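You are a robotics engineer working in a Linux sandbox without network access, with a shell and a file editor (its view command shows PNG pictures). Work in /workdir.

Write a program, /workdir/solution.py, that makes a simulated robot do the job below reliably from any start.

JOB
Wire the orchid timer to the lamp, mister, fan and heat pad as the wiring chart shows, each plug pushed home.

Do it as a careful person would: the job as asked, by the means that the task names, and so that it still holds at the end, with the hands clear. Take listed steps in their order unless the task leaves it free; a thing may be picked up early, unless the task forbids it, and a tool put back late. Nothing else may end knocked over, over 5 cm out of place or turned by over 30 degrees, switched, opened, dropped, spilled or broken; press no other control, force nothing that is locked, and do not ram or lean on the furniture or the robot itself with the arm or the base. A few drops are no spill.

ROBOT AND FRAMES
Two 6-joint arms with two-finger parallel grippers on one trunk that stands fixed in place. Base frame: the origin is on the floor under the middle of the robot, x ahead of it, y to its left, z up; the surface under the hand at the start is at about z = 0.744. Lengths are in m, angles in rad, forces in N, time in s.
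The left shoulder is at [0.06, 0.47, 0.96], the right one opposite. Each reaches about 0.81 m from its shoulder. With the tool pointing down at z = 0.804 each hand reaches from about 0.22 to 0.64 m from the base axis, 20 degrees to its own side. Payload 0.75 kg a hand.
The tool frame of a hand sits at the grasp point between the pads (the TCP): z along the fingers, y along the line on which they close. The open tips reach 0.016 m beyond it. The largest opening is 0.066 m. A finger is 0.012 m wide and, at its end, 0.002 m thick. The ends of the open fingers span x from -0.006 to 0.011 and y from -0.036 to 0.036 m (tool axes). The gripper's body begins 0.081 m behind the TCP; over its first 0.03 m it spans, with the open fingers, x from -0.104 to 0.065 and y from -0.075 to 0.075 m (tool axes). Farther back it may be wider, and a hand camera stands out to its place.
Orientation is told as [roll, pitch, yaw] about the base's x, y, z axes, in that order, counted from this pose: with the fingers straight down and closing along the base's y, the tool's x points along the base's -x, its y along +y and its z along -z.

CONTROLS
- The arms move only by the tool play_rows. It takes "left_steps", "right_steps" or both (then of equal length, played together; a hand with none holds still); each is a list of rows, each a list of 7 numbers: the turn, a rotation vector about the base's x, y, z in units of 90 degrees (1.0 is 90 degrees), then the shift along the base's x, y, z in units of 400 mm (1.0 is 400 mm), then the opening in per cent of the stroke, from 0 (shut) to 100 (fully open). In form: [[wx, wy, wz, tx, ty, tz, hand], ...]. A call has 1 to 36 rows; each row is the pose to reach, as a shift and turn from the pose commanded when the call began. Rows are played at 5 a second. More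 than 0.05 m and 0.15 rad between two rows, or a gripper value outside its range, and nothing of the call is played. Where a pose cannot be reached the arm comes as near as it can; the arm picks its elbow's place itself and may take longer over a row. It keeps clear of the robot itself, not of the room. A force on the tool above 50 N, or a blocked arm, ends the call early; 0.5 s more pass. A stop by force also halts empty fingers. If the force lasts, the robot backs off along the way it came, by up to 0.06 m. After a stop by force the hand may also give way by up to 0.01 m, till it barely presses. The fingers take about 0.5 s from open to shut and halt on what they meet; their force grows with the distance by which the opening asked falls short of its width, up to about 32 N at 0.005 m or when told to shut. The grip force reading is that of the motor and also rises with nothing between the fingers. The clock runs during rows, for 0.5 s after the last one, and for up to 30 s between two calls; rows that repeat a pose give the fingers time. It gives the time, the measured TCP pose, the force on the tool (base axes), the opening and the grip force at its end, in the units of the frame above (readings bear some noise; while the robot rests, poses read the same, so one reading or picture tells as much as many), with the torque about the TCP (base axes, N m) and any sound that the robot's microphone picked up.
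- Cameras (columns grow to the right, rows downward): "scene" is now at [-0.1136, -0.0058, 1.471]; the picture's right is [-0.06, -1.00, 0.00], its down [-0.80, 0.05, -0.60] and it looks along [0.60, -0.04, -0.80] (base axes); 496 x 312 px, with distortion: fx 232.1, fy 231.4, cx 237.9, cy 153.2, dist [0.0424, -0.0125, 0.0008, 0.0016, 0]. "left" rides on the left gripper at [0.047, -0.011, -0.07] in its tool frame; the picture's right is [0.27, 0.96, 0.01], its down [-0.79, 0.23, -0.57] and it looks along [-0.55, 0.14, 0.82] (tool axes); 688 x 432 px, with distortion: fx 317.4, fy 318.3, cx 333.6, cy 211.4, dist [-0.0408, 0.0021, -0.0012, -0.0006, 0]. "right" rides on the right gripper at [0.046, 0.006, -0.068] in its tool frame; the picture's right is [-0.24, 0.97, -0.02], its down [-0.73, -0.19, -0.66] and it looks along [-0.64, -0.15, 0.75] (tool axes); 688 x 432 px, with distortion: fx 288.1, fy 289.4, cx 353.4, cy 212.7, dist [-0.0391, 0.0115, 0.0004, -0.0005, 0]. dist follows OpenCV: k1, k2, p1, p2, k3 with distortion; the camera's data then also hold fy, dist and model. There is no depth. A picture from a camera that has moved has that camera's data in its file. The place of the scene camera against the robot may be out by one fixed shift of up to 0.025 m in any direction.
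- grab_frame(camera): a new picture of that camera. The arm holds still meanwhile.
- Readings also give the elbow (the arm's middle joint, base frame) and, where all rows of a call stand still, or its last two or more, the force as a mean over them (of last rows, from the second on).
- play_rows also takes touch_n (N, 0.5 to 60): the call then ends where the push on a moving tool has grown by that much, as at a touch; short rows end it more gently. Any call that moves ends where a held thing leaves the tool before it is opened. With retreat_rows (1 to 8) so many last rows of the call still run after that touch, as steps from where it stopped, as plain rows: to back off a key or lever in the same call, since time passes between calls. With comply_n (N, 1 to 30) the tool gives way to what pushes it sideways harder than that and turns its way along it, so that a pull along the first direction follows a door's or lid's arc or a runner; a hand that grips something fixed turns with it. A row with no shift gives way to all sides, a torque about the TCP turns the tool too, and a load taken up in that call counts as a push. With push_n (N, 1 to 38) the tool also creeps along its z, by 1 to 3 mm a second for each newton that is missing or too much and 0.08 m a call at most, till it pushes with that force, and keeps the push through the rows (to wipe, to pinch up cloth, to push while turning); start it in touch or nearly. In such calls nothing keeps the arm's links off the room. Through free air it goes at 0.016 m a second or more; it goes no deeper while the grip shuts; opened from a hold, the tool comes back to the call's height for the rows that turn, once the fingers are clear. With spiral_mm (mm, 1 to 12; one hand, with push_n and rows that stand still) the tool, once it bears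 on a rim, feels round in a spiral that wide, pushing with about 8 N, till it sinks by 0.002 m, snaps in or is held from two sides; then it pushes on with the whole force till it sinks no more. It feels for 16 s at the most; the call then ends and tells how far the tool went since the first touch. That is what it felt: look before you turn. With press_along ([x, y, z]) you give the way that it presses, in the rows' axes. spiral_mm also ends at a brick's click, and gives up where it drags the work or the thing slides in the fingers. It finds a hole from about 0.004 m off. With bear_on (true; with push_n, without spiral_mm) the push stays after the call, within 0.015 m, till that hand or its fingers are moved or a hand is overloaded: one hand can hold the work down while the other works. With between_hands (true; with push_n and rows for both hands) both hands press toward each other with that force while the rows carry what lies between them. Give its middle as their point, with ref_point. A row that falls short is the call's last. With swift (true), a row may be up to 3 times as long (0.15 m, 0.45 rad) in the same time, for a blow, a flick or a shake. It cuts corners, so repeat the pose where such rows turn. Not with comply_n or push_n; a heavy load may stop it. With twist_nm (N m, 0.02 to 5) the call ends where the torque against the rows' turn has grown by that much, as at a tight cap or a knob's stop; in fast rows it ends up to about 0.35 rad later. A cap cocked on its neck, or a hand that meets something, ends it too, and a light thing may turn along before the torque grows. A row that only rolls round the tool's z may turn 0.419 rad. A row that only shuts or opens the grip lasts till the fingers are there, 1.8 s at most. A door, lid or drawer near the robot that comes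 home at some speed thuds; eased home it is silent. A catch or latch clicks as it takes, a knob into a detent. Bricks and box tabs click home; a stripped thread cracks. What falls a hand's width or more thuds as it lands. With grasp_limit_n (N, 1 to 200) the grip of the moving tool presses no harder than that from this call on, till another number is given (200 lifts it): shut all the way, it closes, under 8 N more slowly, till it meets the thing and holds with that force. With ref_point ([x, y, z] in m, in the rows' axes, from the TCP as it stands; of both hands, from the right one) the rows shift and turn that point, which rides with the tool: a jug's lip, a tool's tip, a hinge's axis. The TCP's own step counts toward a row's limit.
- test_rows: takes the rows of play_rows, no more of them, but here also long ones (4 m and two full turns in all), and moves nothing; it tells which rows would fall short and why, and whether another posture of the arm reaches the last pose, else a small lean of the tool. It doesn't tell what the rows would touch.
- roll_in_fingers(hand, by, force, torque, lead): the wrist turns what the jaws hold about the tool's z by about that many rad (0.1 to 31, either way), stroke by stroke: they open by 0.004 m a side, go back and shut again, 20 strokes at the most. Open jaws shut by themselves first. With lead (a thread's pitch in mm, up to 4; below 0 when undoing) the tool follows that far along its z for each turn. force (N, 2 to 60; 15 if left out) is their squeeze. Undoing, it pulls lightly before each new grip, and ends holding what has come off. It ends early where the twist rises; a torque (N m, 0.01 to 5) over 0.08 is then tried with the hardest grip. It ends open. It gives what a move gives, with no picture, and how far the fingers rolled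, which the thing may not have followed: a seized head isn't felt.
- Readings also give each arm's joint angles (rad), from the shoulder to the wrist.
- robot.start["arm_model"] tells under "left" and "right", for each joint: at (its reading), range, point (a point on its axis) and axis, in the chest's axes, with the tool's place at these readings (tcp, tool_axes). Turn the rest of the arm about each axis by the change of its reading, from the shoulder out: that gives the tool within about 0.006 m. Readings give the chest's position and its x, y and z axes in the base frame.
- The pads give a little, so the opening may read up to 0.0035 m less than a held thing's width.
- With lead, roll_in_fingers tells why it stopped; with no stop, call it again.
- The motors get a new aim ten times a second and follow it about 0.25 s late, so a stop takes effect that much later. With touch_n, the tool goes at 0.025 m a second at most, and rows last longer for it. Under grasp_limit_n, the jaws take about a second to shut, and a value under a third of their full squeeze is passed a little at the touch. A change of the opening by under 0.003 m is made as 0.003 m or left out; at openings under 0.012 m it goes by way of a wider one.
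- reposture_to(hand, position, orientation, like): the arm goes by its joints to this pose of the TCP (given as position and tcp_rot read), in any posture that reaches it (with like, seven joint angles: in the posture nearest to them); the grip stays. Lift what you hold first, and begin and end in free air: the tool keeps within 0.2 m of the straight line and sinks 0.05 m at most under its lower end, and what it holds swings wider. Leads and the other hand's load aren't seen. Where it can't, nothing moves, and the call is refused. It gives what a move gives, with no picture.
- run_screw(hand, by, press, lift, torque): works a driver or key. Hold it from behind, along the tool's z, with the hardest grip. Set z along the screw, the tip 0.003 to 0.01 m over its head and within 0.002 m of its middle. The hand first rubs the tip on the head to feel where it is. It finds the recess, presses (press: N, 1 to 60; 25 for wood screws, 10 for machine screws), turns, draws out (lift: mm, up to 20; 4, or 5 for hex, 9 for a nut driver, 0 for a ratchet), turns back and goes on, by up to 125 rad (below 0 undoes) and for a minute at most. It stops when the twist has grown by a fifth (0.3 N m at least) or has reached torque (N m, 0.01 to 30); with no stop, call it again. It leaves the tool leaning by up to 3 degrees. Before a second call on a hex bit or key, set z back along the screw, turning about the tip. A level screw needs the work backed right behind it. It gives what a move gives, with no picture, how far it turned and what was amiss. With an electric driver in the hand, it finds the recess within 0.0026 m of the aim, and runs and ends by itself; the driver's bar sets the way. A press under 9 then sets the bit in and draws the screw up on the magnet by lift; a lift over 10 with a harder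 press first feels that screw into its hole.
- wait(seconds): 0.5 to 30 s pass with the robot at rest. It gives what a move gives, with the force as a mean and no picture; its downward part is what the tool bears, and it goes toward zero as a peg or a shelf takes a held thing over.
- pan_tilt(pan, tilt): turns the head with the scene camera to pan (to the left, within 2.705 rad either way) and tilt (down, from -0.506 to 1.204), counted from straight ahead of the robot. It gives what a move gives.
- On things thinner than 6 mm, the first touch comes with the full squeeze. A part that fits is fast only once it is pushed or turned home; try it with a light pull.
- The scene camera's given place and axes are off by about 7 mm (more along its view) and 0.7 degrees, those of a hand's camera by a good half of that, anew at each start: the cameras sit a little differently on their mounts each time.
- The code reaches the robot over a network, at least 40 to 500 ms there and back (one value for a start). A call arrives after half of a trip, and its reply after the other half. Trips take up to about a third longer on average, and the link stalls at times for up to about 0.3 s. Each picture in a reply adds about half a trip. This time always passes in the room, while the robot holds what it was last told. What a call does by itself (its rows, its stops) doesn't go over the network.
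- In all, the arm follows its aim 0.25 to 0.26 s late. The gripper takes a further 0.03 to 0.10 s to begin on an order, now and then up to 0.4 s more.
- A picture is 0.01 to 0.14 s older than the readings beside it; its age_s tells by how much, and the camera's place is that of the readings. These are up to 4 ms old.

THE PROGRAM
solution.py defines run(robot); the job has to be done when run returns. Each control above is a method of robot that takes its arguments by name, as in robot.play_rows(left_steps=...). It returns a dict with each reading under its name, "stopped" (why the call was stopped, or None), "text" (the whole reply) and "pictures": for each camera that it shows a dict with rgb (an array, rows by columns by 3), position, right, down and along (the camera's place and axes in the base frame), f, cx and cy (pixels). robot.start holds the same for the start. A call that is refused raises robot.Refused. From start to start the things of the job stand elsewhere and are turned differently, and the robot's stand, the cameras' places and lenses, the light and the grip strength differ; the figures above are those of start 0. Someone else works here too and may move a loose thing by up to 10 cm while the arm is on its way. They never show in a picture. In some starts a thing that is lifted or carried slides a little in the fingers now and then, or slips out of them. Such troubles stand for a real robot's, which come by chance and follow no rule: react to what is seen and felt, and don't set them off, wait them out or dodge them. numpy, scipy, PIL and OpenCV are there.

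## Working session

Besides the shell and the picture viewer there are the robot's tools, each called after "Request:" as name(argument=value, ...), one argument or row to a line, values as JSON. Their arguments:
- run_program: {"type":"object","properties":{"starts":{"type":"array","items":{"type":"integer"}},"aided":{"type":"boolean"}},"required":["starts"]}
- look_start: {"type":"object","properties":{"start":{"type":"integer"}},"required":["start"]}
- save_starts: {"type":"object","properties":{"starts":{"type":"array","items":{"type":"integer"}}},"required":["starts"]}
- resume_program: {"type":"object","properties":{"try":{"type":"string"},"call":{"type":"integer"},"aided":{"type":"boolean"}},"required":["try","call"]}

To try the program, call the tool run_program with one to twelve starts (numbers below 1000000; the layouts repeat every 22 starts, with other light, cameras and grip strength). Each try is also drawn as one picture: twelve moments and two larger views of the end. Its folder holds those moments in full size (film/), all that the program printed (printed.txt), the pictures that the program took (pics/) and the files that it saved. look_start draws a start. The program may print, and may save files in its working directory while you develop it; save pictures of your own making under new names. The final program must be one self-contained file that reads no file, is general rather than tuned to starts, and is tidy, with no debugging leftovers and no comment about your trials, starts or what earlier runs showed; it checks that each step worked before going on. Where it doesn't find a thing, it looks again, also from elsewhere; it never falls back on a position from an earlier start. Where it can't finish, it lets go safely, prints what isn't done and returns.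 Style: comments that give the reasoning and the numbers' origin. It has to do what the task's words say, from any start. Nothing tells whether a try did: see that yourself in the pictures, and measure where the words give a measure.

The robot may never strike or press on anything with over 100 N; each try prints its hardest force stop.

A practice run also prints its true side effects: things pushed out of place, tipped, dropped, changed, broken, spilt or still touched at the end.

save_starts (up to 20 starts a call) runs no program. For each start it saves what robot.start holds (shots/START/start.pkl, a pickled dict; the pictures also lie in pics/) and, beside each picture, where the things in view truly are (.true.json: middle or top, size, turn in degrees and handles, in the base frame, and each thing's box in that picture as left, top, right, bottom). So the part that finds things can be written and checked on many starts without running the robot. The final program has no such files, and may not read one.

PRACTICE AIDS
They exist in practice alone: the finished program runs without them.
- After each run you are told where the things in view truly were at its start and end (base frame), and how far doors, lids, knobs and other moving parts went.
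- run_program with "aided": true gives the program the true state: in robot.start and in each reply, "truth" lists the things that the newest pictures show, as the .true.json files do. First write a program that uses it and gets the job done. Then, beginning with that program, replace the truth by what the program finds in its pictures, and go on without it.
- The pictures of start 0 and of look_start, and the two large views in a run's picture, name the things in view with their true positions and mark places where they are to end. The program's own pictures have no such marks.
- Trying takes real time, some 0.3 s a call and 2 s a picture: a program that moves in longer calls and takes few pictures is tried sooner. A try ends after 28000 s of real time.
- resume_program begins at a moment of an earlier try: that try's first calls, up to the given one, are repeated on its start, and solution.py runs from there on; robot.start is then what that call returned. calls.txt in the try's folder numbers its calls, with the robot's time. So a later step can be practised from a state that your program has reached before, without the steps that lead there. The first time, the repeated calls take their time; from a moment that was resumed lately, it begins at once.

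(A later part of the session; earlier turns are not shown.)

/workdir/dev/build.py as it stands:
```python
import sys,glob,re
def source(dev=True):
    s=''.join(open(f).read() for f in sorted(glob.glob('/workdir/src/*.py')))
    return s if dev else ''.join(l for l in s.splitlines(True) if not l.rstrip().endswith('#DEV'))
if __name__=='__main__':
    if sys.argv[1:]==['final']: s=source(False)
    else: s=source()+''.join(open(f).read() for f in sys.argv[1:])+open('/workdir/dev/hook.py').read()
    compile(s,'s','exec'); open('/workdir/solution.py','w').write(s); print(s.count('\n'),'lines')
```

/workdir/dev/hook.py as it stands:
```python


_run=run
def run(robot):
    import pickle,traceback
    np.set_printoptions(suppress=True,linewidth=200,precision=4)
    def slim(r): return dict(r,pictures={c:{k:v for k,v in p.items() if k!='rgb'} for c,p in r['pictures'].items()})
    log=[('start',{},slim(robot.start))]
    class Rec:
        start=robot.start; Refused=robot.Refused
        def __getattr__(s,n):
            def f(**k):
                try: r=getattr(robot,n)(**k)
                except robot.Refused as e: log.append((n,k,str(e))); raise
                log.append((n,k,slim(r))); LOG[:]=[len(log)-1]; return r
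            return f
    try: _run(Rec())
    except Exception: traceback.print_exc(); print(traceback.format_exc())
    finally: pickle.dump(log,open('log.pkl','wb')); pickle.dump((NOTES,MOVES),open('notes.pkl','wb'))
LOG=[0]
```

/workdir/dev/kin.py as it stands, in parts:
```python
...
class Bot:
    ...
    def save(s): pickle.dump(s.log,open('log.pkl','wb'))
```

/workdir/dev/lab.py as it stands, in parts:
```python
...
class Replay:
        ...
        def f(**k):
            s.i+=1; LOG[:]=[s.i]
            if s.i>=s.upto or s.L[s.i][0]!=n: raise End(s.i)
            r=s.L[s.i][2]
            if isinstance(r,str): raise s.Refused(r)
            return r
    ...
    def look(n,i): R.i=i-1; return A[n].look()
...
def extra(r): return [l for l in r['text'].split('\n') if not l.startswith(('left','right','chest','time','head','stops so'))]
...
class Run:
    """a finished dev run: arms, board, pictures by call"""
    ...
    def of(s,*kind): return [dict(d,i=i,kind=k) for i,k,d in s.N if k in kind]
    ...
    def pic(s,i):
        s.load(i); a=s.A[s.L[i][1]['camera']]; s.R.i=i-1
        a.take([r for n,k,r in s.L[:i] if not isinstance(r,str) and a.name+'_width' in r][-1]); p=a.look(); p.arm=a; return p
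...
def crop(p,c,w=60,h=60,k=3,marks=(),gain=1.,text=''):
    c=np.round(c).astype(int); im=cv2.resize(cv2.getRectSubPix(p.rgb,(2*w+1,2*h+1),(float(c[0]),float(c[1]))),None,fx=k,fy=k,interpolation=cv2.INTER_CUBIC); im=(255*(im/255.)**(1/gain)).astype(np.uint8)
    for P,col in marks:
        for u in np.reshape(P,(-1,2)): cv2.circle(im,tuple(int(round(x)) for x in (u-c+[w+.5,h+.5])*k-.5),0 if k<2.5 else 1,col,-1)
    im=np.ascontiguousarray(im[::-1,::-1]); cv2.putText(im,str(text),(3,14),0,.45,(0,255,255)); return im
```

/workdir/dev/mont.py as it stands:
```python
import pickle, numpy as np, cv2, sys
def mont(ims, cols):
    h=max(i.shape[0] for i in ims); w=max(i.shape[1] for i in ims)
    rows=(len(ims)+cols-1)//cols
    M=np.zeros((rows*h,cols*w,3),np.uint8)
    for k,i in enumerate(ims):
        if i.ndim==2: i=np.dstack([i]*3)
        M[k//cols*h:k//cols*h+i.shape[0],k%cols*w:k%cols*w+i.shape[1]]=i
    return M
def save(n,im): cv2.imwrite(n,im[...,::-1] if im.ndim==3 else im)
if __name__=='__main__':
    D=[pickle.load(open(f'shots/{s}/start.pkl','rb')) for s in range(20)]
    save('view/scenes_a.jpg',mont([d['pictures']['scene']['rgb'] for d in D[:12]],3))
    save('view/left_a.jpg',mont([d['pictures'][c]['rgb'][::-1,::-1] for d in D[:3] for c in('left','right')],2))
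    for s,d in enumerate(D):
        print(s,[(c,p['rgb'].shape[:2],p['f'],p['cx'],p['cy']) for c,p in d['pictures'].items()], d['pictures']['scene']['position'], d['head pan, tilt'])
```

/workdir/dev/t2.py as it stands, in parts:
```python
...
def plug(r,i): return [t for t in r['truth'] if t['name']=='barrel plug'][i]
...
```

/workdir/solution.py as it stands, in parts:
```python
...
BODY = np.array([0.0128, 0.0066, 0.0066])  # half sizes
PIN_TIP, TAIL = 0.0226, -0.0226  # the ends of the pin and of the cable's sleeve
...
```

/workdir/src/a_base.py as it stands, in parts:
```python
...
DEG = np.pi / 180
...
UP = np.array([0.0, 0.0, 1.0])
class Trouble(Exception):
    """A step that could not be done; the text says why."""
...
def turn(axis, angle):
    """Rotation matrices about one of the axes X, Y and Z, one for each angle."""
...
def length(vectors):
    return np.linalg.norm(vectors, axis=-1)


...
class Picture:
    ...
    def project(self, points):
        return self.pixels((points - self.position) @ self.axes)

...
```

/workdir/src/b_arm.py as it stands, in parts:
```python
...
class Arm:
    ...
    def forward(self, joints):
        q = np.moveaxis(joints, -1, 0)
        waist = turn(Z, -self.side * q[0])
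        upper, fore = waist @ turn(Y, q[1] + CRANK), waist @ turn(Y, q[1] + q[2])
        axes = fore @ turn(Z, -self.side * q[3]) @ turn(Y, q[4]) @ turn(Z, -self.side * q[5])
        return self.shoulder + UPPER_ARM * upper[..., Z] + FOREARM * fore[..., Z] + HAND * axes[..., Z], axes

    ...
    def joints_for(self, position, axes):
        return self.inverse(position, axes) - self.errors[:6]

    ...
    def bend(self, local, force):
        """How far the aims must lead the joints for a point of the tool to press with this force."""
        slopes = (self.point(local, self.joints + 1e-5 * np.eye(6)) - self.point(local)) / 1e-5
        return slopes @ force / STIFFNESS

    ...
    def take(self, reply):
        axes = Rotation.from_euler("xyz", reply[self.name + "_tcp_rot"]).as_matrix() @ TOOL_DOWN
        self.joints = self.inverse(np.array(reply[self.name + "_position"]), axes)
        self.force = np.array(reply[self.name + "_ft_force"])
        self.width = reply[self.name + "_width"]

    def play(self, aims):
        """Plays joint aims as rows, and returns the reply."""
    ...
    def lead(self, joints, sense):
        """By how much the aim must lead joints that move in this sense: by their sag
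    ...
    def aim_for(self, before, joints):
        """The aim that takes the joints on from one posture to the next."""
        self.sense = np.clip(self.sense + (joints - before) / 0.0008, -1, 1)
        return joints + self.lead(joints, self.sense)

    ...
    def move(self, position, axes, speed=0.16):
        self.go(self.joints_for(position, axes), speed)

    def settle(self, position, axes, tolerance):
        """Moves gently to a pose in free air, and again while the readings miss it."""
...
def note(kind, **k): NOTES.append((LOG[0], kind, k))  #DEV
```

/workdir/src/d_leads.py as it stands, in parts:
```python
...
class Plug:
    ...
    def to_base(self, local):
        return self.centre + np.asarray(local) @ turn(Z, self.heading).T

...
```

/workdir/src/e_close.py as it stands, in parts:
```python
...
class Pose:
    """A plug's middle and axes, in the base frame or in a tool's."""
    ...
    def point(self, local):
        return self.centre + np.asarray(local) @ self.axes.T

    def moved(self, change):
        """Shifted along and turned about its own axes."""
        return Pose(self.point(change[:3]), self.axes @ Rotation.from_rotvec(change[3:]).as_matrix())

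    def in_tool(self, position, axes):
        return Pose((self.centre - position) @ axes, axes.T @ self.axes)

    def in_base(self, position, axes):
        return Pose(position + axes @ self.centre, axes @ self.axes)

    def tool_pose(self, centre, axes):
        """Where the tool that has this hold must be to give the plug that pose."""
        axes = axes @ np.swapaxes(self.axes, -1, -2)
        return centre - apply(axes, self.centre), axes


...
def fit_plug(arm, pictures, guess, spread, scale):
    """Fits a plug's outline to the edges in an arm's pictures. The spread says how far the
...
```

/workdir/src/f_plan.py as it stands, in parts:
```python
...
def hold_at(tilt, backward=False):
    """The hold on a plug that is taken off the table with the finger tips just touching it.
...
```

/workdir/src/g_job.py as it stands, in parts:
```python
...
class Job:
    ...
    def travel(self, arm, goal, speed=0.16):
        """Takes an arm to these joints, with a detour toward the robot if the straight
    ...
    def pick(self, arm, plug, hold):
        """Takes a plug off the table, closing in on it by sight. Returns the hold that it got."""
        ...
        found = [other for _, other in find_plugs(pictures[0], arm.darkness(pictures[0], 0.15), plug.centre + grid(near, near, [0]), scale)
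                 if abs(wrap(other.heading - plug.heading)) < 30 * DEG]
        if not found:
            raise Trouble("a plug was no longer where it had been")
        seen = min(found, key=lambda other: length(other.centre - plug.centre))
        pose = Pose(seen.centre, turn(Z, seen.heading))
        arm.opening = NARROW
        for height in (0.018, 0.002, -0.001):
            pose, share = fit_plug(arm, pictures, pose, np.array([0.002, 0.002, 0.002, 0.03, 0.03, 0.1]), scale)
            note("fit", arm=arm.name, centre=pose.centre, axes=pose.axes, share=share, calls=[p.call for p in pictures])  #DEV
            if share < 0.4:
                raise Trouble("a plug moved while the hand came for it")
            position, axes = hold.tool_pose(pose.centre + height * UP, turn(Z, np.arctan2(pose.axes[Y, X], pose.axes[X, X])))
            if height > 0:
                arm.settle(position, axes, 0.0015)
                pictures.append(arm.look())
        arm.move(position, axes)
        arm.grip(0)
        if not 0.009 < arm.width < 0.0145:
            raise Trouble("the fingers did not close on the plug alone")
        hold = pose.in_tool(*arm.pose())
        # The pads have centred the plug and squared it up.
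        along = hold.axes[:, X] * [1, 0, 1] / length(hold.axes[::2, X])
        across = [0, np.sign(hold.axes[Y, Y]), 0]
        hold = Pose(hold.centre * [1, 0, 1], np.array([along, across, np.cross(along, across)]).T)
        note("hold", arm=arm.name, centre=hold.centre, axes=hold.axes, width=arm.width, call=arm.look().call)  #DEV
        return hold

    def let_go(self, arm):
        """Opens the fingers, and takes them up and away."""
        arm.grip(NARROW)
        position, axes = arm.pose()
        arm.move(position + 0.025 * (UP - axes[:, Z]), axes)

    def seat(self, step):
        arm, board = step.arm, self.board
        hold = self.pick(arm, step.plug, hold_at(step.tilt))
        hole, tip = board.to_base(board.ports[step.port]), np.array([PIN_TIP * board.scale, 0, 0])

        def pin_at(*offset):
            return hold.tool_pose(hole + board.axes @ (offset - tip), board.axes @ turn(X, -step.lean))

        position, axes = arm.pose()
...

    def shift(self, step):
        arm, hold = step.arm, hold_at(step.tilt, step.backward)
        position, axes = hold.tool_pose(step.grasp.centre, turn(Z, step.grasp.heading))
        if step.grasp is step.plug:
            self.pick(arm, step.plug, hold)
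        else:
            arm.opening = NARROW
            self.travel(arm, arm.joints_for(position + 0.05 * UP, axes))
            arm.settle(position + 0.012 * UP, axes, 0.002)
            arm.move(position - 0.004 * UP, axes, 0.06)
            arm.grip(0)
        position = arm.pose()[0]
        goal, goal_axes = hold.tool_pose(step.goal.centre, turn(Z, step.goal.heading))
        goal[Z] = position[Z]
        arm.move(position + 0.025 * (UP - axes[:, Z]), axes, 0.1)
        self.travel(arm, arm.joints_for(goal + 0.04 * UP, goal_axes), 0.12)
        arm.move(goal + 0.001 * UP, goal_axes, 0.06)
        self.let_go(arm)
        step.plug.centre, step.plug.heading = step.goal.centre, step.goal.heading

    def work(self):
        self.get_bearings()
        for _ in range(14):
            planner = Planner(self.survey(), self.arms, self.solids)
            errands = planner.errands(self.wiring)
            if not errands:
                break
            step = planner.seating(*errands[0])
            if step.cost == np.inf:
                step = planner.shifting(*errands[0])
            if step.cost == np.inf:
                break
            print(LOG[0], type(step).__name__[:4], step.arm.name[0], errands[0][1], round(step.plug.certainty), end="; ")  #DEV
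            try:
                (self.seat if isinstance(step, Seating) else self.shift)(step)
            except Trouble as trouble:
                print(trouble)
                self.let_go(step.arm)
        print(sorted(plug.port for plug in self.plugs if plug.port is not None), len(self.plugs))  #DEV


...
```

```bash
cd /workdir && python3 - <<'E'
s=open('src/g_job.py').read()
a=s.index('    def seat(self'); b=s.index('    def shift(self')
s=s[:a]+'''    def check_hold(self, arm, hold):
        """The hold as the hand's camera now shows it. Between the pads a plug can slide and pitch."""
        if arm.width < 0.009:
            raise Trouble("a plug slipped out of the fingers")
        picture = arm.look()
        pose, share = fit_plug(arm, [picture], hold.in_base(*arm.pose(picture.joints)),
                               np.array([0.001, 0.0003, 0.001, 0.005, 0.03, 0.005]), self.board.scale)
        seen = pose.in_tool(*arm.pose(picture.joints))
        note("check", arm=arm.name, call=picture.call, before=(hold.centre, hold.axes), centre=seen.centre, axes=seen.axes, share=share)  #DEV
        if share < 0.5:
            raise Trouble("a plug slid in the fingers")
        return seen

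    def seat(self, step):
        arm, board = step.arm, self.board
        hold = self.pick(arm, step.plug, hold_at(step.tilt))
        hole, tip = board.to_base(board.ports[step.port]), np.array([PIN_TIP * board.scale, 0, 0])
        steer = np.zeros(3)

        def pin_at(*offset):
            return hold.tool_pose(hole + board.axes @ (offset - tip), board.axes @ turn(X, -step.lean))

        def pin():
            return (arm.point(hold.point(tip)) - hole) @ board.axes

        def press(force, offset):
            steer[1:] = np.clip(steer[1:] + (offset - pin()[1:]) * [300, 500], -4, 4)
            aim = arm.aim_for(arm.joints, arm.joints_for(*pin_at(pin()[X] + 0.002, *offset)))
            aim += arm.bend(hold.point(tip), board.axes @ (steer + [force, 0, 0]))
            reply = arm.play([(arm.aim + aim) / 2, aim])
            note("push", arm=arm.name, force=force, tip=pin(), felt=arm.force @ board.axes, lag=arm.aim - arm.joints, stop=reply["stopped"], steer=steer.copy(), offset=offset)  #DEV
            return reply

        position, axes = arm.pose()
        arm.move(position + 0.03 * (UP - axes[:, Z]), axes, 0.1)
        self.travel(arm, arm.joints_for(*pin_at(-0.03, 0, 0.025)), 0.12)
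        arm.settle(*pin_at(-0.010, 0, 0), 0.002)
        note("front", arm=arm.name, port=step.port, tilt=step.tilt, lean=step.lean)  #DEV
        hold = self.check_hold(arm, hold)
        arm.settle(*pin_at(-0.003, 0, 0), 0.002)
        snapped = False
        for count in range(20):
            offset = 0.0007 * np.sqrt(max(count - 3, 0)) * np.array([np.cos(2.4 * count), np.sin(2.4 * count)])
            press(min(count, 4), offset)
            if pin()[X] > 0.002:
                for force in range(7, 38, 3):
                    reply = press(force, offset)
                    snapped = "snap" in reply["text"]
                    if snapped or reply["stopped"] or length(pin()[1:]) > 0.005 or pin()[X] > 0.013:
                        break
                break
        note("in", arm=arm.name, call=arm.look().call)  #DEV
        slack = arm.joints + arm.lead(arm.joints, 0)
        for aim in np.linspace(arm.aim, slack, 5)[1:]:
            reply = arm.play([(arm.aim + aim) / 2, aim])
            note("ease", tip=pin(), felt=arm.force @ board.axes, stop=reply["stopped"])  #DEV
        if not snapped:
            arm.move(*pin_at(-0.02, 0, 0), 0.05)
            arm.move(*pin_at(-0.07, 0, 0), 0.1)
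            arm.move(*hold.tool_pose(hole + board.axes @ [-0.1, 0, -0.027], board.axes))
            raise Trouble("a plug did not go home")
        self.let_go(arm)
        note("after", arm=arm.name, port=step.port, call=arm.look().call)  #DEV
        step.plug.centre, step.plug.heading = hole - BODY[X] * board.scale * board.axes[:, X], board.heading
        step.plug.port = step.port

'''+s[b:]
s=s.replace("np.array([0.002, 0.002, 0.002, 0.03, 0.03, 0.1])","np.array([0.002, 0.002, 0.002, 0.01, 0.01, 0.1])")
s=s.replace("width=arm.width, call=arm.look().call)","width=arm.width)")
s=s.replace("for _ in range(14):","for _ in range(11):")
open('src/g_job.py','w').write(s)
E
python3 dev/build.py
```

```text
1405 lines
```

Request:
run_program(
  starts=[0,10],
  aided=true,
)

```text
start 0: the program ran to its end; ended at 721 s after 412 calls; force stops 0; side effects: none; picture: runs/012_start0/film.png
truly, at the start (base frame, m): black lead middle [0.334, 0.166, 0.747]; barrel plug middle [0.449, 0.222, 0.751], turned 131.0 degrees; barrel plug middle [0.431, 0.158, 0.751], turned 132.0 degrees; black lead middle [0.359, 0.048, 0.747]; barrel plug middle [0.478, 0.04, 0.751], turned 39.0 degrees; barrel plug middle [0.415, -0.078, 0.751], turned 21.0 degrees; black lead middle [0.345, -0.236, 0.747]; barrel plug middle [0.467, -0.181, 0.751], turned 100.0 degrees; barrel plug middle [0.449, -0.316, 0.751], turned 62.0 degrees; black lead middle [0.259, -0.412, 0.747]; barrel plug middle [0.283, -0.286, 0.751], turned 139.0 degrees; barrel plug middle [0.407, -0.399, 0.751], turned 101.0 degrees; perch middle [0.488, 0.286, 0.763], turned -70.0 degrees; perch middle [0.469, 0.337, 0.763], turned -70.0 degrees; perch block middle [0.473, 0.368, 0.754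], turned -70.0 degrees; perch middle [0.45, 0.388, 0.763], turned -70.0 degrees
truly, at the end (base frame, m): black lead middle [0.414, -0.023, 0.768]; barrel plug middle [0.515, 0.052, 0.779], turned 85.0 degrees; barrel plug middle [0.501, -0.075, 0.779], turned -95.0 degrees; black lead middle [0.429, 0.041, 0.768]; barrel plug middle [0.532, 0.186, 0.779], turned 84.0 degrees; barrel plug middle [0.497, -0.112, 0.779], turned 82.0 degrees; black lead middle [0.37, -0.244, 0.759]; barrel plug middle [0.489, -0.189, 0.779], turned 84.0 degrees; barrel plug middle [0.475, -0.316, 0.779], turned 84.0 degrees; black lead middle [0.392, -0.292, 0.767]; barrel plug middle [0.493, -0.151, 0.78], turned 84.0 degrees; barrel plug middle [0.462, -0.45, 0.779], turned 83.0 degrees; perch middle [0.432, 0.44, 0.763], turned -70.0 degrees; perch middle [0.45, 0.388, 0.763], turned -70.0 degrees; perch middle [0.469, 0.337, 0.763], turned -70.0 degrees; perch block middle [0.473, 0.368, 0.754], turned -70.0 degrees
43 Seat r 6 61; 87 Seat r 5 64; 130 Seat r 7 70; 174 Seat r 4 67; 217 Seat l 0 65; 261 Seat r 3 57; 304 Seat l 1 49; 346 Shif l 2 36; 369 Seat l 2 4; [0, 1, 2, 3, 4, 5, 6, 7] 8

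start 10: the program ran to its end; ended at 646 s after 381 calls; force stops 0; side effects: none; picture: runs/012_start10/film.png
truly, at the start (base frame, m): black lead middle [0.333, 0.33, 0.743]; barrel plug middle [0.465, 0.325, 0.747], turned 70.0 degrees; barrel plug middle [0.391, 0.215, 0.747], turned 28.0 degrees; black lead middle [0.312, 0.073, 0.743]; barrel plug middle [0.374, 0.153, 0.747], turned 91.0 degrees; barrel plug middle [0.463, 0.056, 0.747], turned 98.0 degrees; black lead middle [0.302, -0.114, 0.743]; barrel plug middle [0.387, -0.043, 0.747], turned 94.0 degrees; barrel plug middle [0.417, -0.079, 0.747], turned 127.0 degrees; black lead middle [0.305, -0.236, 0.744]; barrel plug middle [0.398, -0.249, 0.747], turned 37.0 degrees; barrel plug middle [0.38, -0.363, 0.747], turned 40.0 degrees; perch middle [0.369, 0.485, 0.761], turned -141.0 degrees
truly, at the end (base frame, m): black lead middle [0.441, 0.14, 0.763]; barrel plug middle [0.55, 0.276, 0.776], turned 82.0 degrees; barrel plug middle [0.502, -0.021, 0.776], turned 81.0 degrees; black lead middle [0.406, 0.096, 0.756]; barrel plug middle [0.527, 0.143, 0.776], turned 82.0 degrees; barrel plug middle [0.507, 0.017, 0.776], turned 82.0 degrees; black lead middle [0.383, -0.146, 0.757]; barrel plug middle [0.471, -0.222, 0.776], turned 81.0 degrees; barrel plug middle [0.49, -0.096, 0.775], turned 82.0 degrees; black lead middle [0.392, -0.19, 0.762]; barrel plug middle [0.496, -0.058, 0.775], turned 81.0 degrees; barrel plug middle [0.452, -0.356, 0.775], turned 81.0 degrees; perch middle [0.369, 0.485, 0.761], turned -141.0 degrees; perch middle [0.414, 0.521, 0.761], turned -141.0 degrees; perch block middle [0.445, 0.528, 0.752], turned -141.0 degrees; perch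 middle [0.458, 0.558, 0.761], turned -141.0 degrees
41 Seat l 2 63; 81 Seat l 1 60; 122 Seat r 5 8; 163 Seat r 6 60; 206 Seat r 7 67; 248 Seat r 4 61; 290 Seat l 0 68; 334 Seat l 3 58; [0, 1, 2, 3, 4, 5, 6, 7] 8
```

View /workdir/runs/012_start0/film.png

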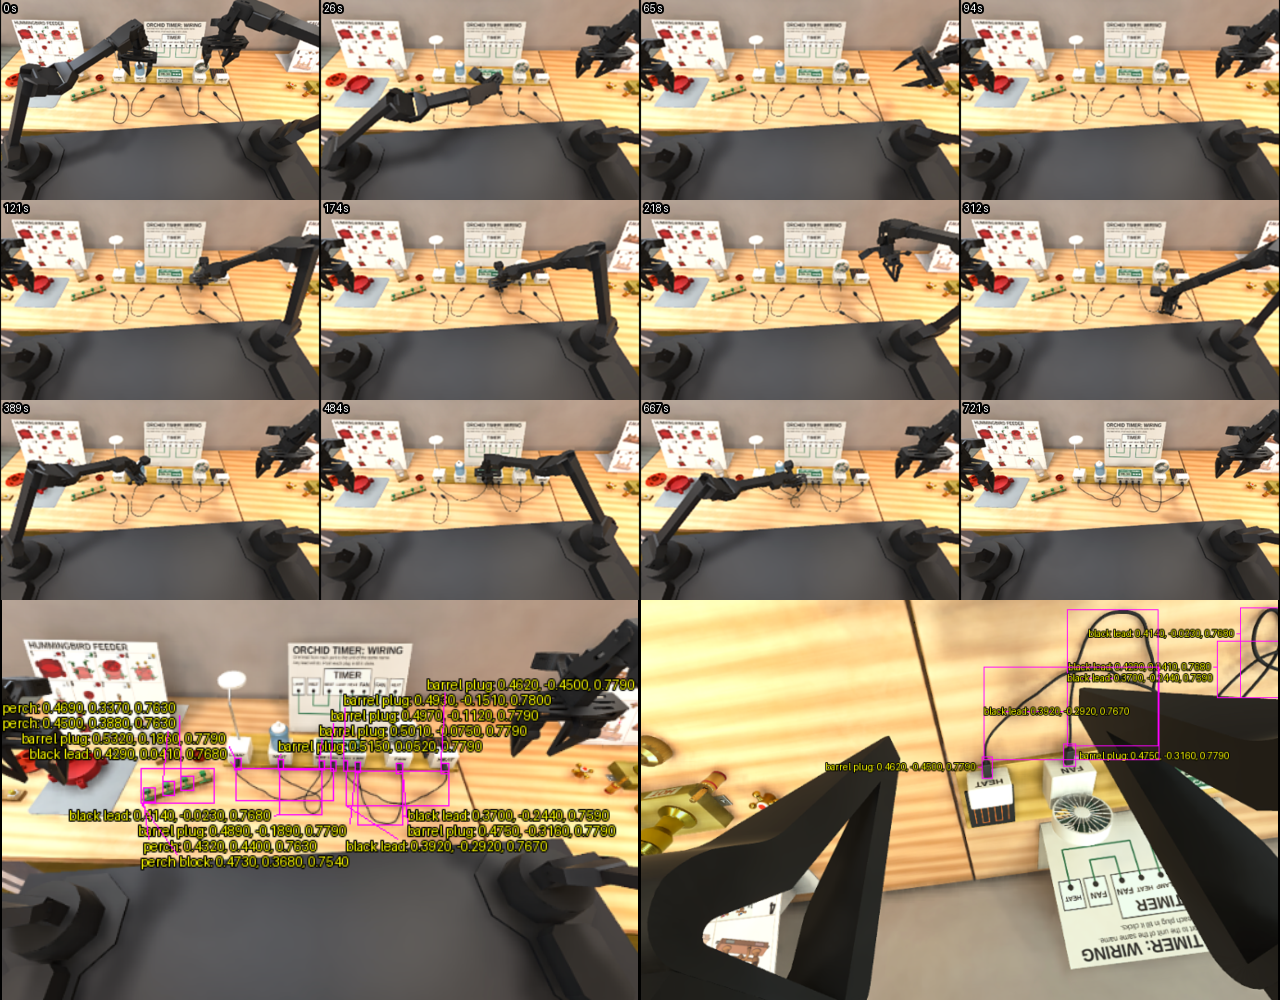

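```bash
cd /workdir && cp -r src dev/src_012 && cat >> dev/lab.py <<'E'
def pushes(run,v=1):
    r=Run(run); cur=None; out=[]
    for d in r.of('front','check','push','ease','after'):
        if d['kind']=='front': cur=dict(d,push=[],ease=[],check=[]); out.append(cur)
        elif d['kind']=='after': cur['after']=d
        elif cur: cur[d['kind']].append(d)
    for c in out:
        P=c['push']
        if not P or not v: continue
        hunt=[p for p in P if p['force']<=4]; k=c['check'][0]; l=P[-1]
        print(run,c['i'],c['arm'][0],c['port'],'%.0f/%.0f'%(c['tilt']/DEG,c['lean']/DEG),'chk',((k['centre']-k['before'][0])@k['axes']*1e3).round(1),'%.2f'%k['share'],'hunt',len(hunt),' '.join('%.1f'%(p['tip'][0]*1e3) for p in P[len(hunt)-2:]),'F',l['force'],l['felt'].round(),(l['tip'][1:]*1e3).round(1),'lag1 %.0f'%(l['lag'][0]*1e3),'ease %.1f'%(c['ease'][-1]['tip'][0]*1e3) if c['ease'] else '',*[x for p in P+c['ease'] for x in extra(r.L[p['i']][2]) if x!='heard: snap'])
    return r,out
E
python3 - <<'E'
exec(open('dev/lab.py').read())
pushes('012s0'); pushes('012s10')
E
```

```text
012s0 56 r 6 25/5 chk [0.3 0.4 0.2] 0.98 hunt 3 1.9 2.9 4.5 6.1 6.4 8.6 10.9 F 19 [-24.  -5.  -1.] [ 0.3 -0.3] lag1 -49 ease 10.8
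012s0 99 r 5 20/0 chk [ 0.2  0.4 -0.2] 0.98 hunt 3 1.8 3.3 4.2 5.1 5.7 6.6 10.4 F 19 [-20.  -3.  -2.] [ 0.3 -0.7] lag1 -78 ease 10.4
012s0 142 r 7 10/0 chk [ 0.5  0.3 -0.4] 0.98 hunt 3 0.3 2.1 3.1 4.6 5.0 6.1 7.6 10.3 F 22 [-26.  -2.  -6.] [-0.  -0.4] lag1 -18 ease 10.5
012s0 187 r 4 10/0 chk [ 1.6  0.3 -0.2] 0.98 hunt 2 1.0 2.2 3.6 5.5 5.9 7.8 12.4 F 19 [-25.  -8.  -3.] [0.3 0.5] lag1 -91 ease 12.3
012s0 229 l 0 18/20 chk [-0.   0.5  0.1] 0.98 hunt 3 0.9 2.1 2.7 4.3 5.1 7.1 9.1 F 19 [-28.   2.  -2.] [ 0.1 -0.8] lag1 -63 ease 9.4
012s0 272 r 3 10/0 chk [ 0.7  0.3 -0.3] 0.98 hunt 3 1.8 3.0 4.0 5.1 5.8 7.1 8.7 10.7 F 22 [-28.  -9.  -4.] [ 0.4 -0.1] lag1 -117 ease 10.7
012s0 316 l 1 30/0 chk [-0.   0.5  0.2] 0.80 hunt 3 1.1 2.1 3.8 5.2 6.6 8.9 F 16 [-21.   8.   2.] [ 1.  -0.2] lag1 -65 ease 8.7
012s0 381 l 2 28/25 chk [ 0.1  0.7 -0.5] 0.81 hunt 3 1.8 3.1 4.6 6.2 7.6 10.0 F 16 [-21.   9.   2.] [ 1.2 -0.3] lag1 -92 ease 9.8
012s10 53 l 2 22/5 chk [-0.1  0.1  0.7] 0.98 hunt 3 1.6 3.4 5.4 5.7 8.0 10.3 F 16 [-25.  11.   3.] [-0.2  0. ] lag1 -74 ease 10.2
012s10 93 l 1 30/0 chk [0.1 0.  0.3] 0.78 hunt 3 0.7 2.2 3.6 5.1 7.1 9.8 F 16 [-27.   8.   5.] [-0.1  0.2] lag1 -49 ease 9.6
012s10 133 r 5 20/0 chk [ 0.8 -0.1  0.6] 0.86 hunt 3 1.4 2.4 3.0 4.5 5.0 5.9 8.2 10.0 F 22 [-26.  -8.  -2.] [ 0.5 -1. ] lag1 -126 ease 10.3
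012s10 176 r 6 25/0 chk [ 0.6 -0.2  0.4] 0.87 hunt 3 1.9 3.0 3.7 4.9 5.4 6.0 7.9 9.5 F 22 [-22.  -4.  -9.] [ 0.2 -0.6] lag1 -91 ease 10.4
012s10 218 r 7 20/5 chk [ 0.4 -0.2 -0.2] 0.88 hunt 3 0.3 2.2 3.0 3.5 4.9 5.6 6.8 10.5 F 22 [-19.  -4.  -5.] [-0.6 -0.9] lag1 -42 ease 10.9
012s10 260 r 4 22/0 chk [ 0.5 -0.1 -0.1] 0.86 hunt 3 1.6 2.4 3.7 4.8 5.1 6.7 7.8 10.0 F 22 [-3. -6.  2.] [ 0.2 -0.7] lag1 0 ease 9.8 stopped in row 2 (right hand): the arm was blocked; the commanded pose is now the measured one
012s10 307 l 0 15/15 chk [0.4 0.  0.3] 0.98 hunt 2 1.3 2.4 5.0 5.1 7.2 8.8 F 16 [-26.   1.   2.] [-0.5  0.6] lag1 -28 ease 8.9
012s10 352 l 3 28/10 chk [0.1 0.1 0.3] 0.91 hunt 3 1.5 2.7 5.1 5.9 7.8 10.4 F 16 [-26.  12.   1.] [ 0.  -0.3] lag1 -77 ease 10.6
```

```bash
cd /workdir && python3 - <<'E'
exec(open('dev/lab.py').read())
for run in('012s0','012s10'):
    r,out=pushes(run,0)
    for c in out:
        a=r.A[c['arm']]
        for p in c['push'][-2:]:
            a.take(r.L[p['i']][2]); P,A=a.forward(np.array([a.joints,a.joints+p['lag']]))
            if abs(p['lag'][0])>.1 or p['stop']: print(run,p['i'],c['port'],p['force'],(p['lag']*1e3).round(),'%.0f mm %.3f rad'%(length(P[1]-P[0])*1e3,Rotation.from_matrix(A[1]@A[0].T).magnitude()),p['stop'],(np.array(r.L[p['i']][1][a.name+'_steps'][-1][3:6])*400).round(1))
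print(r.b.values)
E
cat > solution.py <<'E'
import numpy as np
def run(robot):
    np.set_printoptions(suppress=True,precision=1)
    def show(t,r): print(t,np.array(r['right_position'])*1e3,r['right_ft_force'],round(r['time'],1),[l for l in r['text'].split('\n') if not l.startswith(('left','right','chest','time','head','stops so'))])
    show('start',robot.start)
    step=np.array([0,-.25/90,-.8/90,7.6/400,-8/400,1/400,0])
    for i in range(8):
        r=robot.play_rows(right_steps=[list(step*.15),list(step*.3)]); show(i,r)
        if r['stopped']: break
    r=robot.play_rows(right_steps=[list(step*k) for k in(3,6,8,10,11)]); show('fast',r)
    if r['stopped']: r=robot.play_rows(right_steps=[list(step*k) for k in(1,2,3,4,5,6)]); show('reload',r)
    r=robot.play_rows(right_steps=[[0]*7]*15,push_n=30,press_along=[.69,-.72,.09]); show('push_n',r)
    r=robot.wait(seconds=.5); show('wait',r)
E
```

```text
012s0 282 3 19 [-102.  -52.  -30.  -37.  -25.   -1.] 79 mm 0.139 rad None [12.2 -4.5  8.3]
012s0 283 3 22 [-117.  -19.  -37.  -42.  -15.    7.] 79 mm 0.132 rad None [  3.7 -11.7 -17. ]
012s10 143 5 19 [-107.  -19.  -26.  -42.   -6.    2.] 70 mm 0.107 rad None [ 8.2 -7.9  2.3]
012s10 144 5 22 [-126.  -20.  -30.  -44.   -8.   -2.] 82 mm 0.122 rad None [ 9.5 -8.6  2.5]
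012s10 270 4 19 [-118.  -16.  -33.  -41.    1.   -5.] 81 mm 0.116 rad None [  6.4 -13.7 -16.2]
012s10 271 4 22 [0. 0. 0. 0. 0. 0.] 0 mm 0.000 rad stopped in row 2 (right hand): the arm was blocked; the commanded pose is now the measured one [ 9.4 -9.5  2.5]
[ 0.516  -0.0361  0.7756 -0.1495  0.9989  0.0016]
```

Request:
resume_program(
  try="012_start10",
  call=144,
)

```text
start 10: the program ran to its end; ended at 263 s after 5 calls; force stops 0; side effects: timer lead b is still touched; picture: runs/013_start10/film.png
truly, at the start (base frame, m): black lead middle [0.333, 0.33, 0.743]; barrel plug middle [0.465, 0.325, 0.747], turned 70.0 degrees; barrel plug middle [0.391, 0.215, 0.747], turned 28.0 degrees; black lead middle [0.312, 0.073, 0.743]; barrel plug middle [0.374, 0.153, 0.747], turned 91.0 degrees; barrel plug middle [0.463, 0.056, 0.747], turned 98.0 degrees; black lead middle [0.302, -0.114, 0.743]; barrel plug middle [0.387, -0.043, 0.747], turned 94.0 degrees; barrel plug middle [0.417, -0.079, 0.747], turned 127.0 degrees; black lead middle [0.305, -0.236, 0.744]; barrel plug middle [0.398, -0.249, 0.747], turned 37.0 degrees; barrel plug middle [0.38, -0.363, 0.747], turned 40.0 degrees; perch middle [0.369, 0.485, 0.761], turned -141.0 degrees
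truly, at the end (base frame, m): black lead middle [0.333, 0.33, 0.743]; barrel plug middle [0.465, 0.325, 0.747], turned 70.0 degrees; barrel plug middle [0.391, 0.215, 0.747], turned 28.0 degrees; black lead middle [0.406, 0.096, 0.758]; barrel plug middle [0.527, 0.143, 0.776], turned 82.0 degrees; barrel plug middle [0.507, 0.017, 0.776], turned 82.0 degrees; black lead middle [0.347, -0.088, 0.75]; barrel plug middle [0.41, -0.012, 0.747], turned 93.0 degrees; barrel plug middle [0.49, -0.096, 0.775], turned 81.0 degrees; black lead middle [0.305, -0.236, 0.744]; barrel plug middle [0.398, -0.25, 0.748], turned 37.0 degrees; barrel plug middle [0.38, -0.363, 0.747], turned 40.0 degrees; wiring chart middle [0.769, -0.081, 0.871], turned -99.0 degrees; perch middle [0.369, 0.485, 0.761], turned -141.0 degrees; perch middle [0.414, 0.521, 0.761], turned -141.0 degrees; perch block middle [0.445, 0.528, 0.752], turned -141.0 degrees
start [490.  -93.4 787.5] [-26.5, -4.8, -2.0] 255.4 ['heard: snap']
0 [490.3 -94.2 787.7] [-2.6, -3.5, 3.3] 256.9 ['stopped in row 2 (right hand): the arm was blocked; the commanded pose is now the measured one']
fast [490.5 -94.2 787.8] [0.3, 0.4, 5.9] 258.6 ['stopped in row 5 (right hand): the arm was blocked; the commanded pose is now the measured one']
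reload [490.3 -93.8 787.4] [-13.5, 8.3, 6.4] 260.5 []
push_n [490.4 -94.3 787.8] [-1.1, -1.5, -1.4] 262.0 ['stopped in row 5 (right hand): the arm was blocked; the commanded pose is now the measured one']
wait [490.4 -94.3 787.8] [1.0, 2.2, -1.7] 263.2 []
```

```bash
cd /workdir && cat > solution.py <<'E'
import numpy as np
def run(robot):
    np.set_printoptions(suppress=True,precision=1)
    def show(t,r): print(t,np.array(r['right_position'])*1e3,r['right_ft_force'],round(r['time'],1),[l for l in r['text'].split('\n') if not l.startswith(('left','right','chest','time','head','stops so'))])
    step=np.array([0,-.25/90,-.8/90,7.6/400,-8/400,1/400,0])/11
    now=70
    for levels in([85,100],[60,65,110],[65,70,118],[70,70],[90,130],[85,60],[40,20],[0,0]):
        r=robot.play_rows(right_steps=[list(step*(k-now)) for k in levels]); show(levels,r); now=0 if r['stopped'] else levels[-1]
E
```

```text
(no output)
```

Request:
resume_program(
  try="012_start10",
  call=143,
)

```text
start 10: the program crashed; ended at 256 s after 2 calls; force stops 0; side effects: timer lead b is still touched; picture: runs/014_start10/film.png
truly, at the start (base frame, m): black lead middle [0.333, 0.33, 0.743]; barrel plug middle [0.465, 0.325, 0.747], turned 70.0 degrees; barrel plug middle [0.391, 0.215, 0.747], turned 28.0 degrees; black lead middle [0.312, 0.073, 0.743]; barrel plug middle [0.374, 0.153, 0.747], turned 91.0 degrees; barrel plug middle [0.463, 0.056, 0.747], turned 98.0 degrees; black lead middle [0.302, -0.114, 0.743]; barrel plug middle [0.387, -0.043, 0.747], turned 94.0 degrees; barrel plug middle [0.417, -0.079, 0.747], turned 127.0 degrees; black lead middle [0.305, -0.236, 0.744]; barrel plug middle [0.398, -0.249, 0.747], turned 37.0 degrees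; barrel plug middle [0.38, -0.363, 0.747], turned 40.0 degrees; perch middle [0.369, 0.485, 0.761], turned -141.0 degrees
truly, at the end (base frame, m): black lead middle [0.333, 0.33, 0.743]; barrel plug middle [0.465, 0.325, 0.747], turned 70.0 degrees; barrel plug middle [0.391, 0.215, 0.747], turned 28.0 degrees; black lead middle [0.406, 0.096, 0.758]; barrel plug middle [0.527, 0.143, 0.776], turned 82.0 degrees; barrel plug middle [0.507, 0.017, 0.776], turned 82.0 degrees; black lead middle [0.347, -0.088, 0.75]; barrel plug middle [0.409, -0.012, 0.747], turned 93.0 degrees; barrel plug middle [0.49, -0.096, 0.775], turned 81.0 degrees; black lead middle [0.305, -0.236, 0.744]; barrel plug middle [0.398, -0.25, 0.748], turned 37.0 degrees; barrel plug middle [0.38, -0.363, 0.747], turned 40.0 degrees; wiring chart middle [0.769, -0.081, 0.871], turned -99.0 degrees; perch middle [0.369, 0.485, 0.761], turned -141.0 degrees; perch middle [0.414, 0.521, 0.761], turned -141.0 degrees; perch block middle [0.445, 0.528, 0.752], turned -141.0 degrees
[85, 100] [490.3 -94.2 787.7] [-4.0, -2.0, 3.4] 255.7 ['heard: snap', 'stopped in row 2 (right hand): the arm was blocked; the commanded pose is now the measured one']
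Traceback (most recent call last):
  File "solution.py", line 8, in run
    r=robot.play_rows(right_steps=[list(step*(k-now)) for k in levels]); show(levels,r); now=0 if r['stopped'] else levels[-1]
Refused: row 1 steps farther than a row can; nothing moved
```

```bash
cd /workdir && cat > solution.py <<'E'
import numpy as np
def run(robot):
    np.set_printoptions(suppress=True,precision=1)
    def show(t,r): print(t,np.array(r['right_position'])*1e3,r['right_ft_force'],round(r['time'],1),[l[:18] for l in r['text'].split('\n') if not l.startswith(('left','right','chest','time','head','stops so'))])
    step=np.array([0,-.25/90,-.8/90,7.6/400,-8/400,1.3/400,0])/11
    now=70
    for levels in([100],[70],[105],[105,105],[70],[115],[70],[70]*4,[75]*4,[80]*4,[85]*4,[90]*4,[0]):
        if abs(levels[0]-now)>45:
            r=robot.play_rows(right_steps=[list(step*(k-now)) for k in np.linspace(now,min(70,levels[0]),5)[1:]]); now=min(70,levels[0]); show('  to',r)
        r=robot.play_rows(right_steps=[list(step*(k-now)) for k in levels]); show(levels,r); now=0 if r['stopped'] else levels[-1]
E
```

```text
(no output)
```

Request:
resume_program(
  try="012_start10",
  call=143,
)

```text
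start 10: the program ran to its end; ended at 277 s after 18 calls; force stops 0; side effects: timer lead b is still touched; picture: runs/015_start10/film.png
truly, at the start (base frame, m): black lead middle [0.333, 0.33, 0.743]; barrel plug middle [0.465, 0.325, 0.747], turned 70.0 degrees; barrel plug middle [0.391, 0.215, 0.747], turned 28.0 degrees; black lead middle [0.312, 0.073, 0.743]; barrel plug middle [0.374, 0.153, 0.747], turned 91.0 degrees; barrel plug middle [0.463, 0.056, 0.747], turned 98.0 degrees; black lead middle [0.302, -0.114, 0.743]; barrel plug middle [0.387, -0.043, 0.747], turned 94.0 degrees; barrel plug middle [0.417, -0.079, 0.747], turned 127.0 degrees; black lead middle [0.305, -0.236, 0.744]; barrel plug middle [0.398, -0.249, 0.747], turned 37.0 degrees; barrel plug middle [0.38, -0.363, 0.747], turned 40.0 degrees; perch middle [0.369, 0.485, 0.761], turned -141.0 degrees
truly, at the end (base frame, m): black lead middle [0.333, 0.33, 0.743]; barrel plug middle [0.465, 0.325, 0.747], turned 70.0 degrees; barrel plug middle [0.391, 0.215, 0.747], turned 28.0 degrees; black lead middle [0.406, 0.096, 0.758]; barrel plug middle [0.527, 0.143, 0.776], turned 82.0 degrees; barrel plug middle [0.507, 0.017, 0.776], turned 82.0 degrees; black lead middle [0.347, -0.088, 0.751]; barrel plug middle [0.41, -0.011, 0.747], turned 93.0 degrees; barrel plug middle [0.49, -0.096, 0.776], turned 81.0 degrees; black lead middle [0.305, -0.236, 0.744]; barrel plug middle [0.398, -0.25, 0.748], turned 37.0 degrees; barrel plug middle [0.38, -0.363, 0.747], turned 40.0 degrees; wiring chart middle [0.769, -0.081, 0.871], turned -99.0 degrees; perch middle [0.369, 0.485, 0.761], turned -141.0 degrees; perch middle [0.414, 0.521, 0.761], turned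 -141.0 degrees; perch block middle [0.445, 0.528, 0.752], turned -141.0 degrees
[100] [490.4 -94.1 787.8] [-2.7, -3.3, 4.0] 255.6 ['heard: snap', 'stopped in row 1 (']
  to [490.3 -93.7 787.5] [-22.2, -1.6, 6.4] 257.1 []
[70] [490.4 -93.7 787.5] [-22.7, -1.1, 5.0] 257.9 []
[105] [490.5 -94.3 787.9] [-1.6, -3.4, 4.0] 259.1 ['stopped in row 1 (']
  to [490.4 -94.  787.6] [-16.5, 5.4, 2.3] 260.8 []
[105, 105] [490.6 -94.5 788. ] [-3.5, -3.2, 4.8] 262.1 ['stopped in row 2 (']
  to [490.4 -94.2 787.7] [-16.4, 5.7, 1.6] 263.6 []
[70] [490.4 -94.1 787.7] [-15.9, 4.7, 1.3] 264.6 []
[115] [490.6 -94.6 788. ] [-3.6, -2.9, 2.2] 265.7 ['stopped in row 1 (']
  to [490.5 -94.1 787.8] [-20.9, -0.7, 3.0] 267.2 []
[70] [490.5 -94.1 787.8] [-20.7, -0.3, 3.7] 268.1 []
[70, 70, 70, 70] [490.5 -94.2 787.8] [-20.6, -0.1, 3.1] 269.6 []
[75, 75, 75, 75] [490.3 -94.2 788. ] [-20.3, 2.5, -1.5] 271.1 []
[80, 80, 80, 80] [490.3 -94.1 788. ] [-24.9, -1.5, -0.9] 272.6 []
[85, 85, 85, 85] [490.5 -94.5 787.8] [-3.5, -2.9, 2.6] 273.4 ['stopped in row 1 (']
  to [490.3 -94.1 787.5] [-11.7, 9.9, 2.4] 274.9 []
[90, 90, 90, 90] [490.5 -94.6 787.8] [-3.6, -4.2, 2.6] 276.2 ['stopped in row 3 (']
[0] [490.5 -94.6 787.8] [-3.9, -2.8, 2.7] 277.1 []
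```

```bash
cd /workdir && cat > dev/k1.py <<'E'
exec(open('dev/lab.py').read())
for run in sys.argv[1:]:
    r,out=pushes(run,0)
    for a in r.arms:
        T=[];G=[]
        for p in [p for c in out if c['arm']==a.name for p in c['push'] if not p['stop']]:
            x=r.L[p['i']][2]; a.take(x); P,A=a.forward(a.joints); P2,A2=a.forward(a.joints+1e-5*np.eye(6)); J=np.c_[P2-P,Rotation.from_matrix(A2@A.T).as_rotvec()]/1e-5
            T.append(-J@np.r_[a.force,x[a.name+'_moment']]); G.append(p['lag']-a.lead(a.joints,0))
        if not T: continue
        T=np.array(T);G=np.array(G); F=[np.polyfit(G[:,j],T[:,j],1) for j in range(6)]
        print(run,a.name[0],len(T),'K',np.array([f[0] for f in F]).round(),'Kinv',np.array([1/np.polyfit(T[:,j],G[:,j],1)[0] for j in range(6)]).round(),'off',np.array([f[1] for f in F]).round(1),'res',np.array([np.std(T[:,j]-np.polyval(F[j],G[:,j])) for j in range(6)]).round(2))
E
python3 dev/k1.py 012s0 012s10
```

```text
012s0 l 22 K [ 66. 253. 272.  36. 111.   4.] Kinv [ 71. 333. 333.  64. 139.  23.] off [ 0.1 -4.2 -0.7 -0.1 -1.5 -0. ] res [0.52 0.77 1.04 0.38 0.54 0.07]
012s0 r 41 K [ 69. 144. 261.  63.  93.   4.] Kinv [ 70. 342. 303.  72. 214.  37.] off [ 0.4 -3.5 -1.4 -0.3 -1.7  0. ] res [0.3  1.62 1.07 0.29 1.03 0.07]
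012s10 l 27 K [ 64.  35. 152.  44.  48.  -1.] Kinv [  69. 2290.  295.   55.  225.  -63.] off [ 0.2 -1.6 -3.5 -0.1 -2.3 -0. ] res [0.44 1.23 1.42 0.28 0.97 0.06]
012s10 r 35 K [ 71. 140. 247.  62.  15.   4.] Kinv [  75.  263.  349.   68. 2656.   52.] off [ 0.7 -3.2 -0.9 -0.3 -1.7  0. ] res [0.62 1.4  1.42 0.28 1.16 0.07]
```

```bash
cd /workdir && cat >> dev/lab.py <<'E'
def true_leads(r,calls):
    T=[]
    for i in calls:
        L=r.L[i][2].get('truth',[])
        for t in zip(L,L[1:],L[2:]):
            if [x['name'] for x in t]==['black lead','barrel plug','barrel plug']: T.append(np.array([t[1]['centre'],t[2]['centre']]))
    return T
def surveys(run):
    r=Run(run); out=[]
    for d in r.of('survey'):
        T=true_leads(r,[i for _,i in d['views']]); P=d['plugs']; t=[]
        for j,p in enumerate(P):
            if p[3] is None: t.append('stray')
            elif p[3]>j:
                e=np.array([p[0],P[p[3]][0]]); dd=[length(x-y) for x in T for y in(e,e[::-1])]
                t.append('%.0f'%p[4]+('' if any(x.max()<.007 for x in dd) else 'OFF' if any(x.max()<.016 for x in dd) else 'WRONG' if any(x.min()<.007 for x in dd) else '?'))
        out.append('%d:'%d['i']+','.join(t))
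    print(run,*out)
E
cat > dev/a6.py <<'E'
exec(open('dev/lab.py').read())
for run in('011s5','011s13','012s0','012s10'): surveys(run)
ims=[]
for run in('012s0','012s10'):
    r,out=pushes(run,0); b=r.b
    for c in out:
        p=r.pic(c['after']['call']); home=Pose(b.to_base(b.ports[c['port']]-[BODY[0]*b.scale,0,0]),b.axes@turn(X,-c['lean'])); t=''
        for gap in(0,.003,.006):
            q,sh=fit_plug(p.arm,[p],home.moved(np.r_[-gap,0,0,0,0,0]),np.array([.002,.0005,.0005,.1,.03,.03]),b.scale)
            t+=' %s %s %.2f'%(((q.centre-home.centre)@b.axes*1e3).round(1),(Rotation.from_matrix(home.axes.T@q.axes).as_rotvec()/DEG).round(),sh)
            if gap==0: ims.append(crop(p,p.project(q.centre),45,60,2,[(p.project(q.point(fit_plug.last[0][0][1])),(0,255,0))],1.3))
        print(c['port'],t)
save('view/a.png',mont(ims,8))
E
python3 dev/a6.py
```

```text
011s5 41:62,54,58,56 79:68,69,55,63 118:68,69,62,58 156:1WRONG,61,63,21WRONG 196:21,61,21,63 234:28,28,64,48 273:30,30,64,55 312:34,34,64,54 351:32,33,65,53 390:29,29,66,56 429:29,67,29,56 467:32,50,66,54 509:30,67,30,55 549:28,28,66,56
011s13 43:26,35OFF,19OFF,35OFF 87:18OFF,26,18OFF,34 131:9OFF,51,9OFF,31 171:11OFF,11OFF,11OFF,11 210:3OFF,3OFF,28,28OFF 251:5OFF,23OFF,23,5OFF 292:1?,1?,28OFF,28 331:4?,31,4?,31 373:6?,68,6?,64 413:9?,9?,12,12OFF 454:12?,68,12?,63OFF 494:14?,14?,15,15OFF 535:14WRONG,14WRONG,63OFF,68 575:15?,15?,14,14
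012s0 43:64,56OFF,61,52 87:64,70OFF,64,60 130:16,70,63,59OFF 174:16,67,65,59OFF 217:17,25,65,60OFF 261:45,45,57OFF,57OFF 304:35,16,40OFF,49OFF 346:42,42,63OFF,36 369:4,17,52OFF,4 411:31,17,38OFF,25
012s10 41:3,63,3,61 81:60,6,6,68 122:63,8,8,68 163:63,60OFF,66,66 206:63,53OFF,67,67 248:64,53OFF,61OFF,68 290:63,51OFF,66OFF,68 334:63,53OFF,67OFF,58 380:21,stray,stray,31OFF,39
6  [ 0.3 -0.  -0.2] [-0.  1. -0.] 0.99 [ 0.2 -0.  -0.1] [-0.  1. -0.] 0.99 [ 0. -0.  0.] [-0.  1. -0.] 0.99
5  [ 0.4  0.  -0.1] [-0.  0. -0.] 0.99 [ 0.3  0.  -0.1] [-0.  0. -0.] 0.99 [0.2 0.1 0. ] [-0.  0. -0.] 0.99
7  [0.2 0.  0. ] [-0.  0. -0.] 0.99 [0.1 0.  0.1] [-0.  0. -0.] 0.99 [0.1 0.  0.2] [-0.  0. -0.] 0.99
4  [ 0.4 -0.  -0.1] [0. 0. 1.] 0.97 [ 0.3 -0.  -0. ] [0. 0. 1.] 0.97 [ 0.3 -0.   0.1] [0. 0. 1.] 0.97
0  [-0.4  0.2 -0.3] [1. 0. 0.] 0.96 [-0.5  0.3 -0.2] [1. 0. 0.] 0.95 [-0.6  0.3 -0.1] [1. 0. 0.] 0.96
3  [ 0.6  0.1 -0.2] [-0.  0. -0.] 0.97 [ 0.5  0.1 -0.1] [-1.  0. -0.] 0.97 [ 0.5  0.1 -0. ] [-1.  0. -0.] 0.97
1  [-1.   0.1 -0.3] [2. 0. 1.] 0.95 [-1.1  0.1 -0.1] [2. 0. 1.] 0.95 [-1.3  0.1  0. ] [2. 0. 1.] 0.95
2  [ 0.7 -0.1 -0.1] [ 0. -0.  1.] 0.95 [ 0.5 -0.   0.1] [ 0. -0.  1.] 0.95 [ 0.3 -0.   0.2] [ 0. -0.  1.] 0.95
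2  [-0.2  0.1 -0.1] [0. 0. 1.] 0.99 [-0.3  0.1  0. ] [0. 0. 1.] 0.99 [-0.5  0.1  0.2] [0. 0. 1.] 0.99
1  [0. 0. 0.] [-0. -0.  1.] 0.98 [-0.2  0.   0.2] [ 0. -0.  1.] 0.98 [-0.3 -0.   0.3] [ 0. -0.  1.] 0.98
5  [-0.  -0.  -0.5] [-4.  1. -1.] 0.90 [-0.1  0.  -0.4] [-4.  1. -1.] 0.89 [-0.2  0.  -0.3] [-4.  1. -1.] 0.88
6  [ 0.4 -0.2 -0.5] [-3.  1. -1.] 0.88 [ 0.3 -0.2 -0.4] [-3.  1. -1.] 0.87 [ 0.2 -0.2 -0.2] [-3.  2. -1.] 0.87
7  [ 0.3 -0.7 -0.4] [-4.  2. -1.] 0.87 [ 0.2 -0.6 -0.3] [-4.  1. -1.] 0.88 [ 0.1 -0.6 -0.1] [-4.  1. -1.] 0.87
4  [ 0.2 -0.3 -0.4] [-3.  1. -0.] 0.90 [ 0.1 -0.2 -0.2] [-4.  1. -0.] 0.89 [-0.  -0.2 -0.1] [-4.  1. -0.] 0.90
0  [-0.8 -0.4  0.1] [ 0. -1. -0.] 0.93 [-0.9 -0.4  0.2] [ 0. -1. -0.] 0.93 [-1.  -0.4  0.3] [ 1. -1. -0.] 0.93
3  [ 0.3  0.3 -0.2] [ 1.  0. -0.] 0.98 [ 0.1  0.3 -0.1] [ 1.  1. -0.] 0.98 [-0.1  0.3  0.1] [ 1.  1. -0.] 0.98
```

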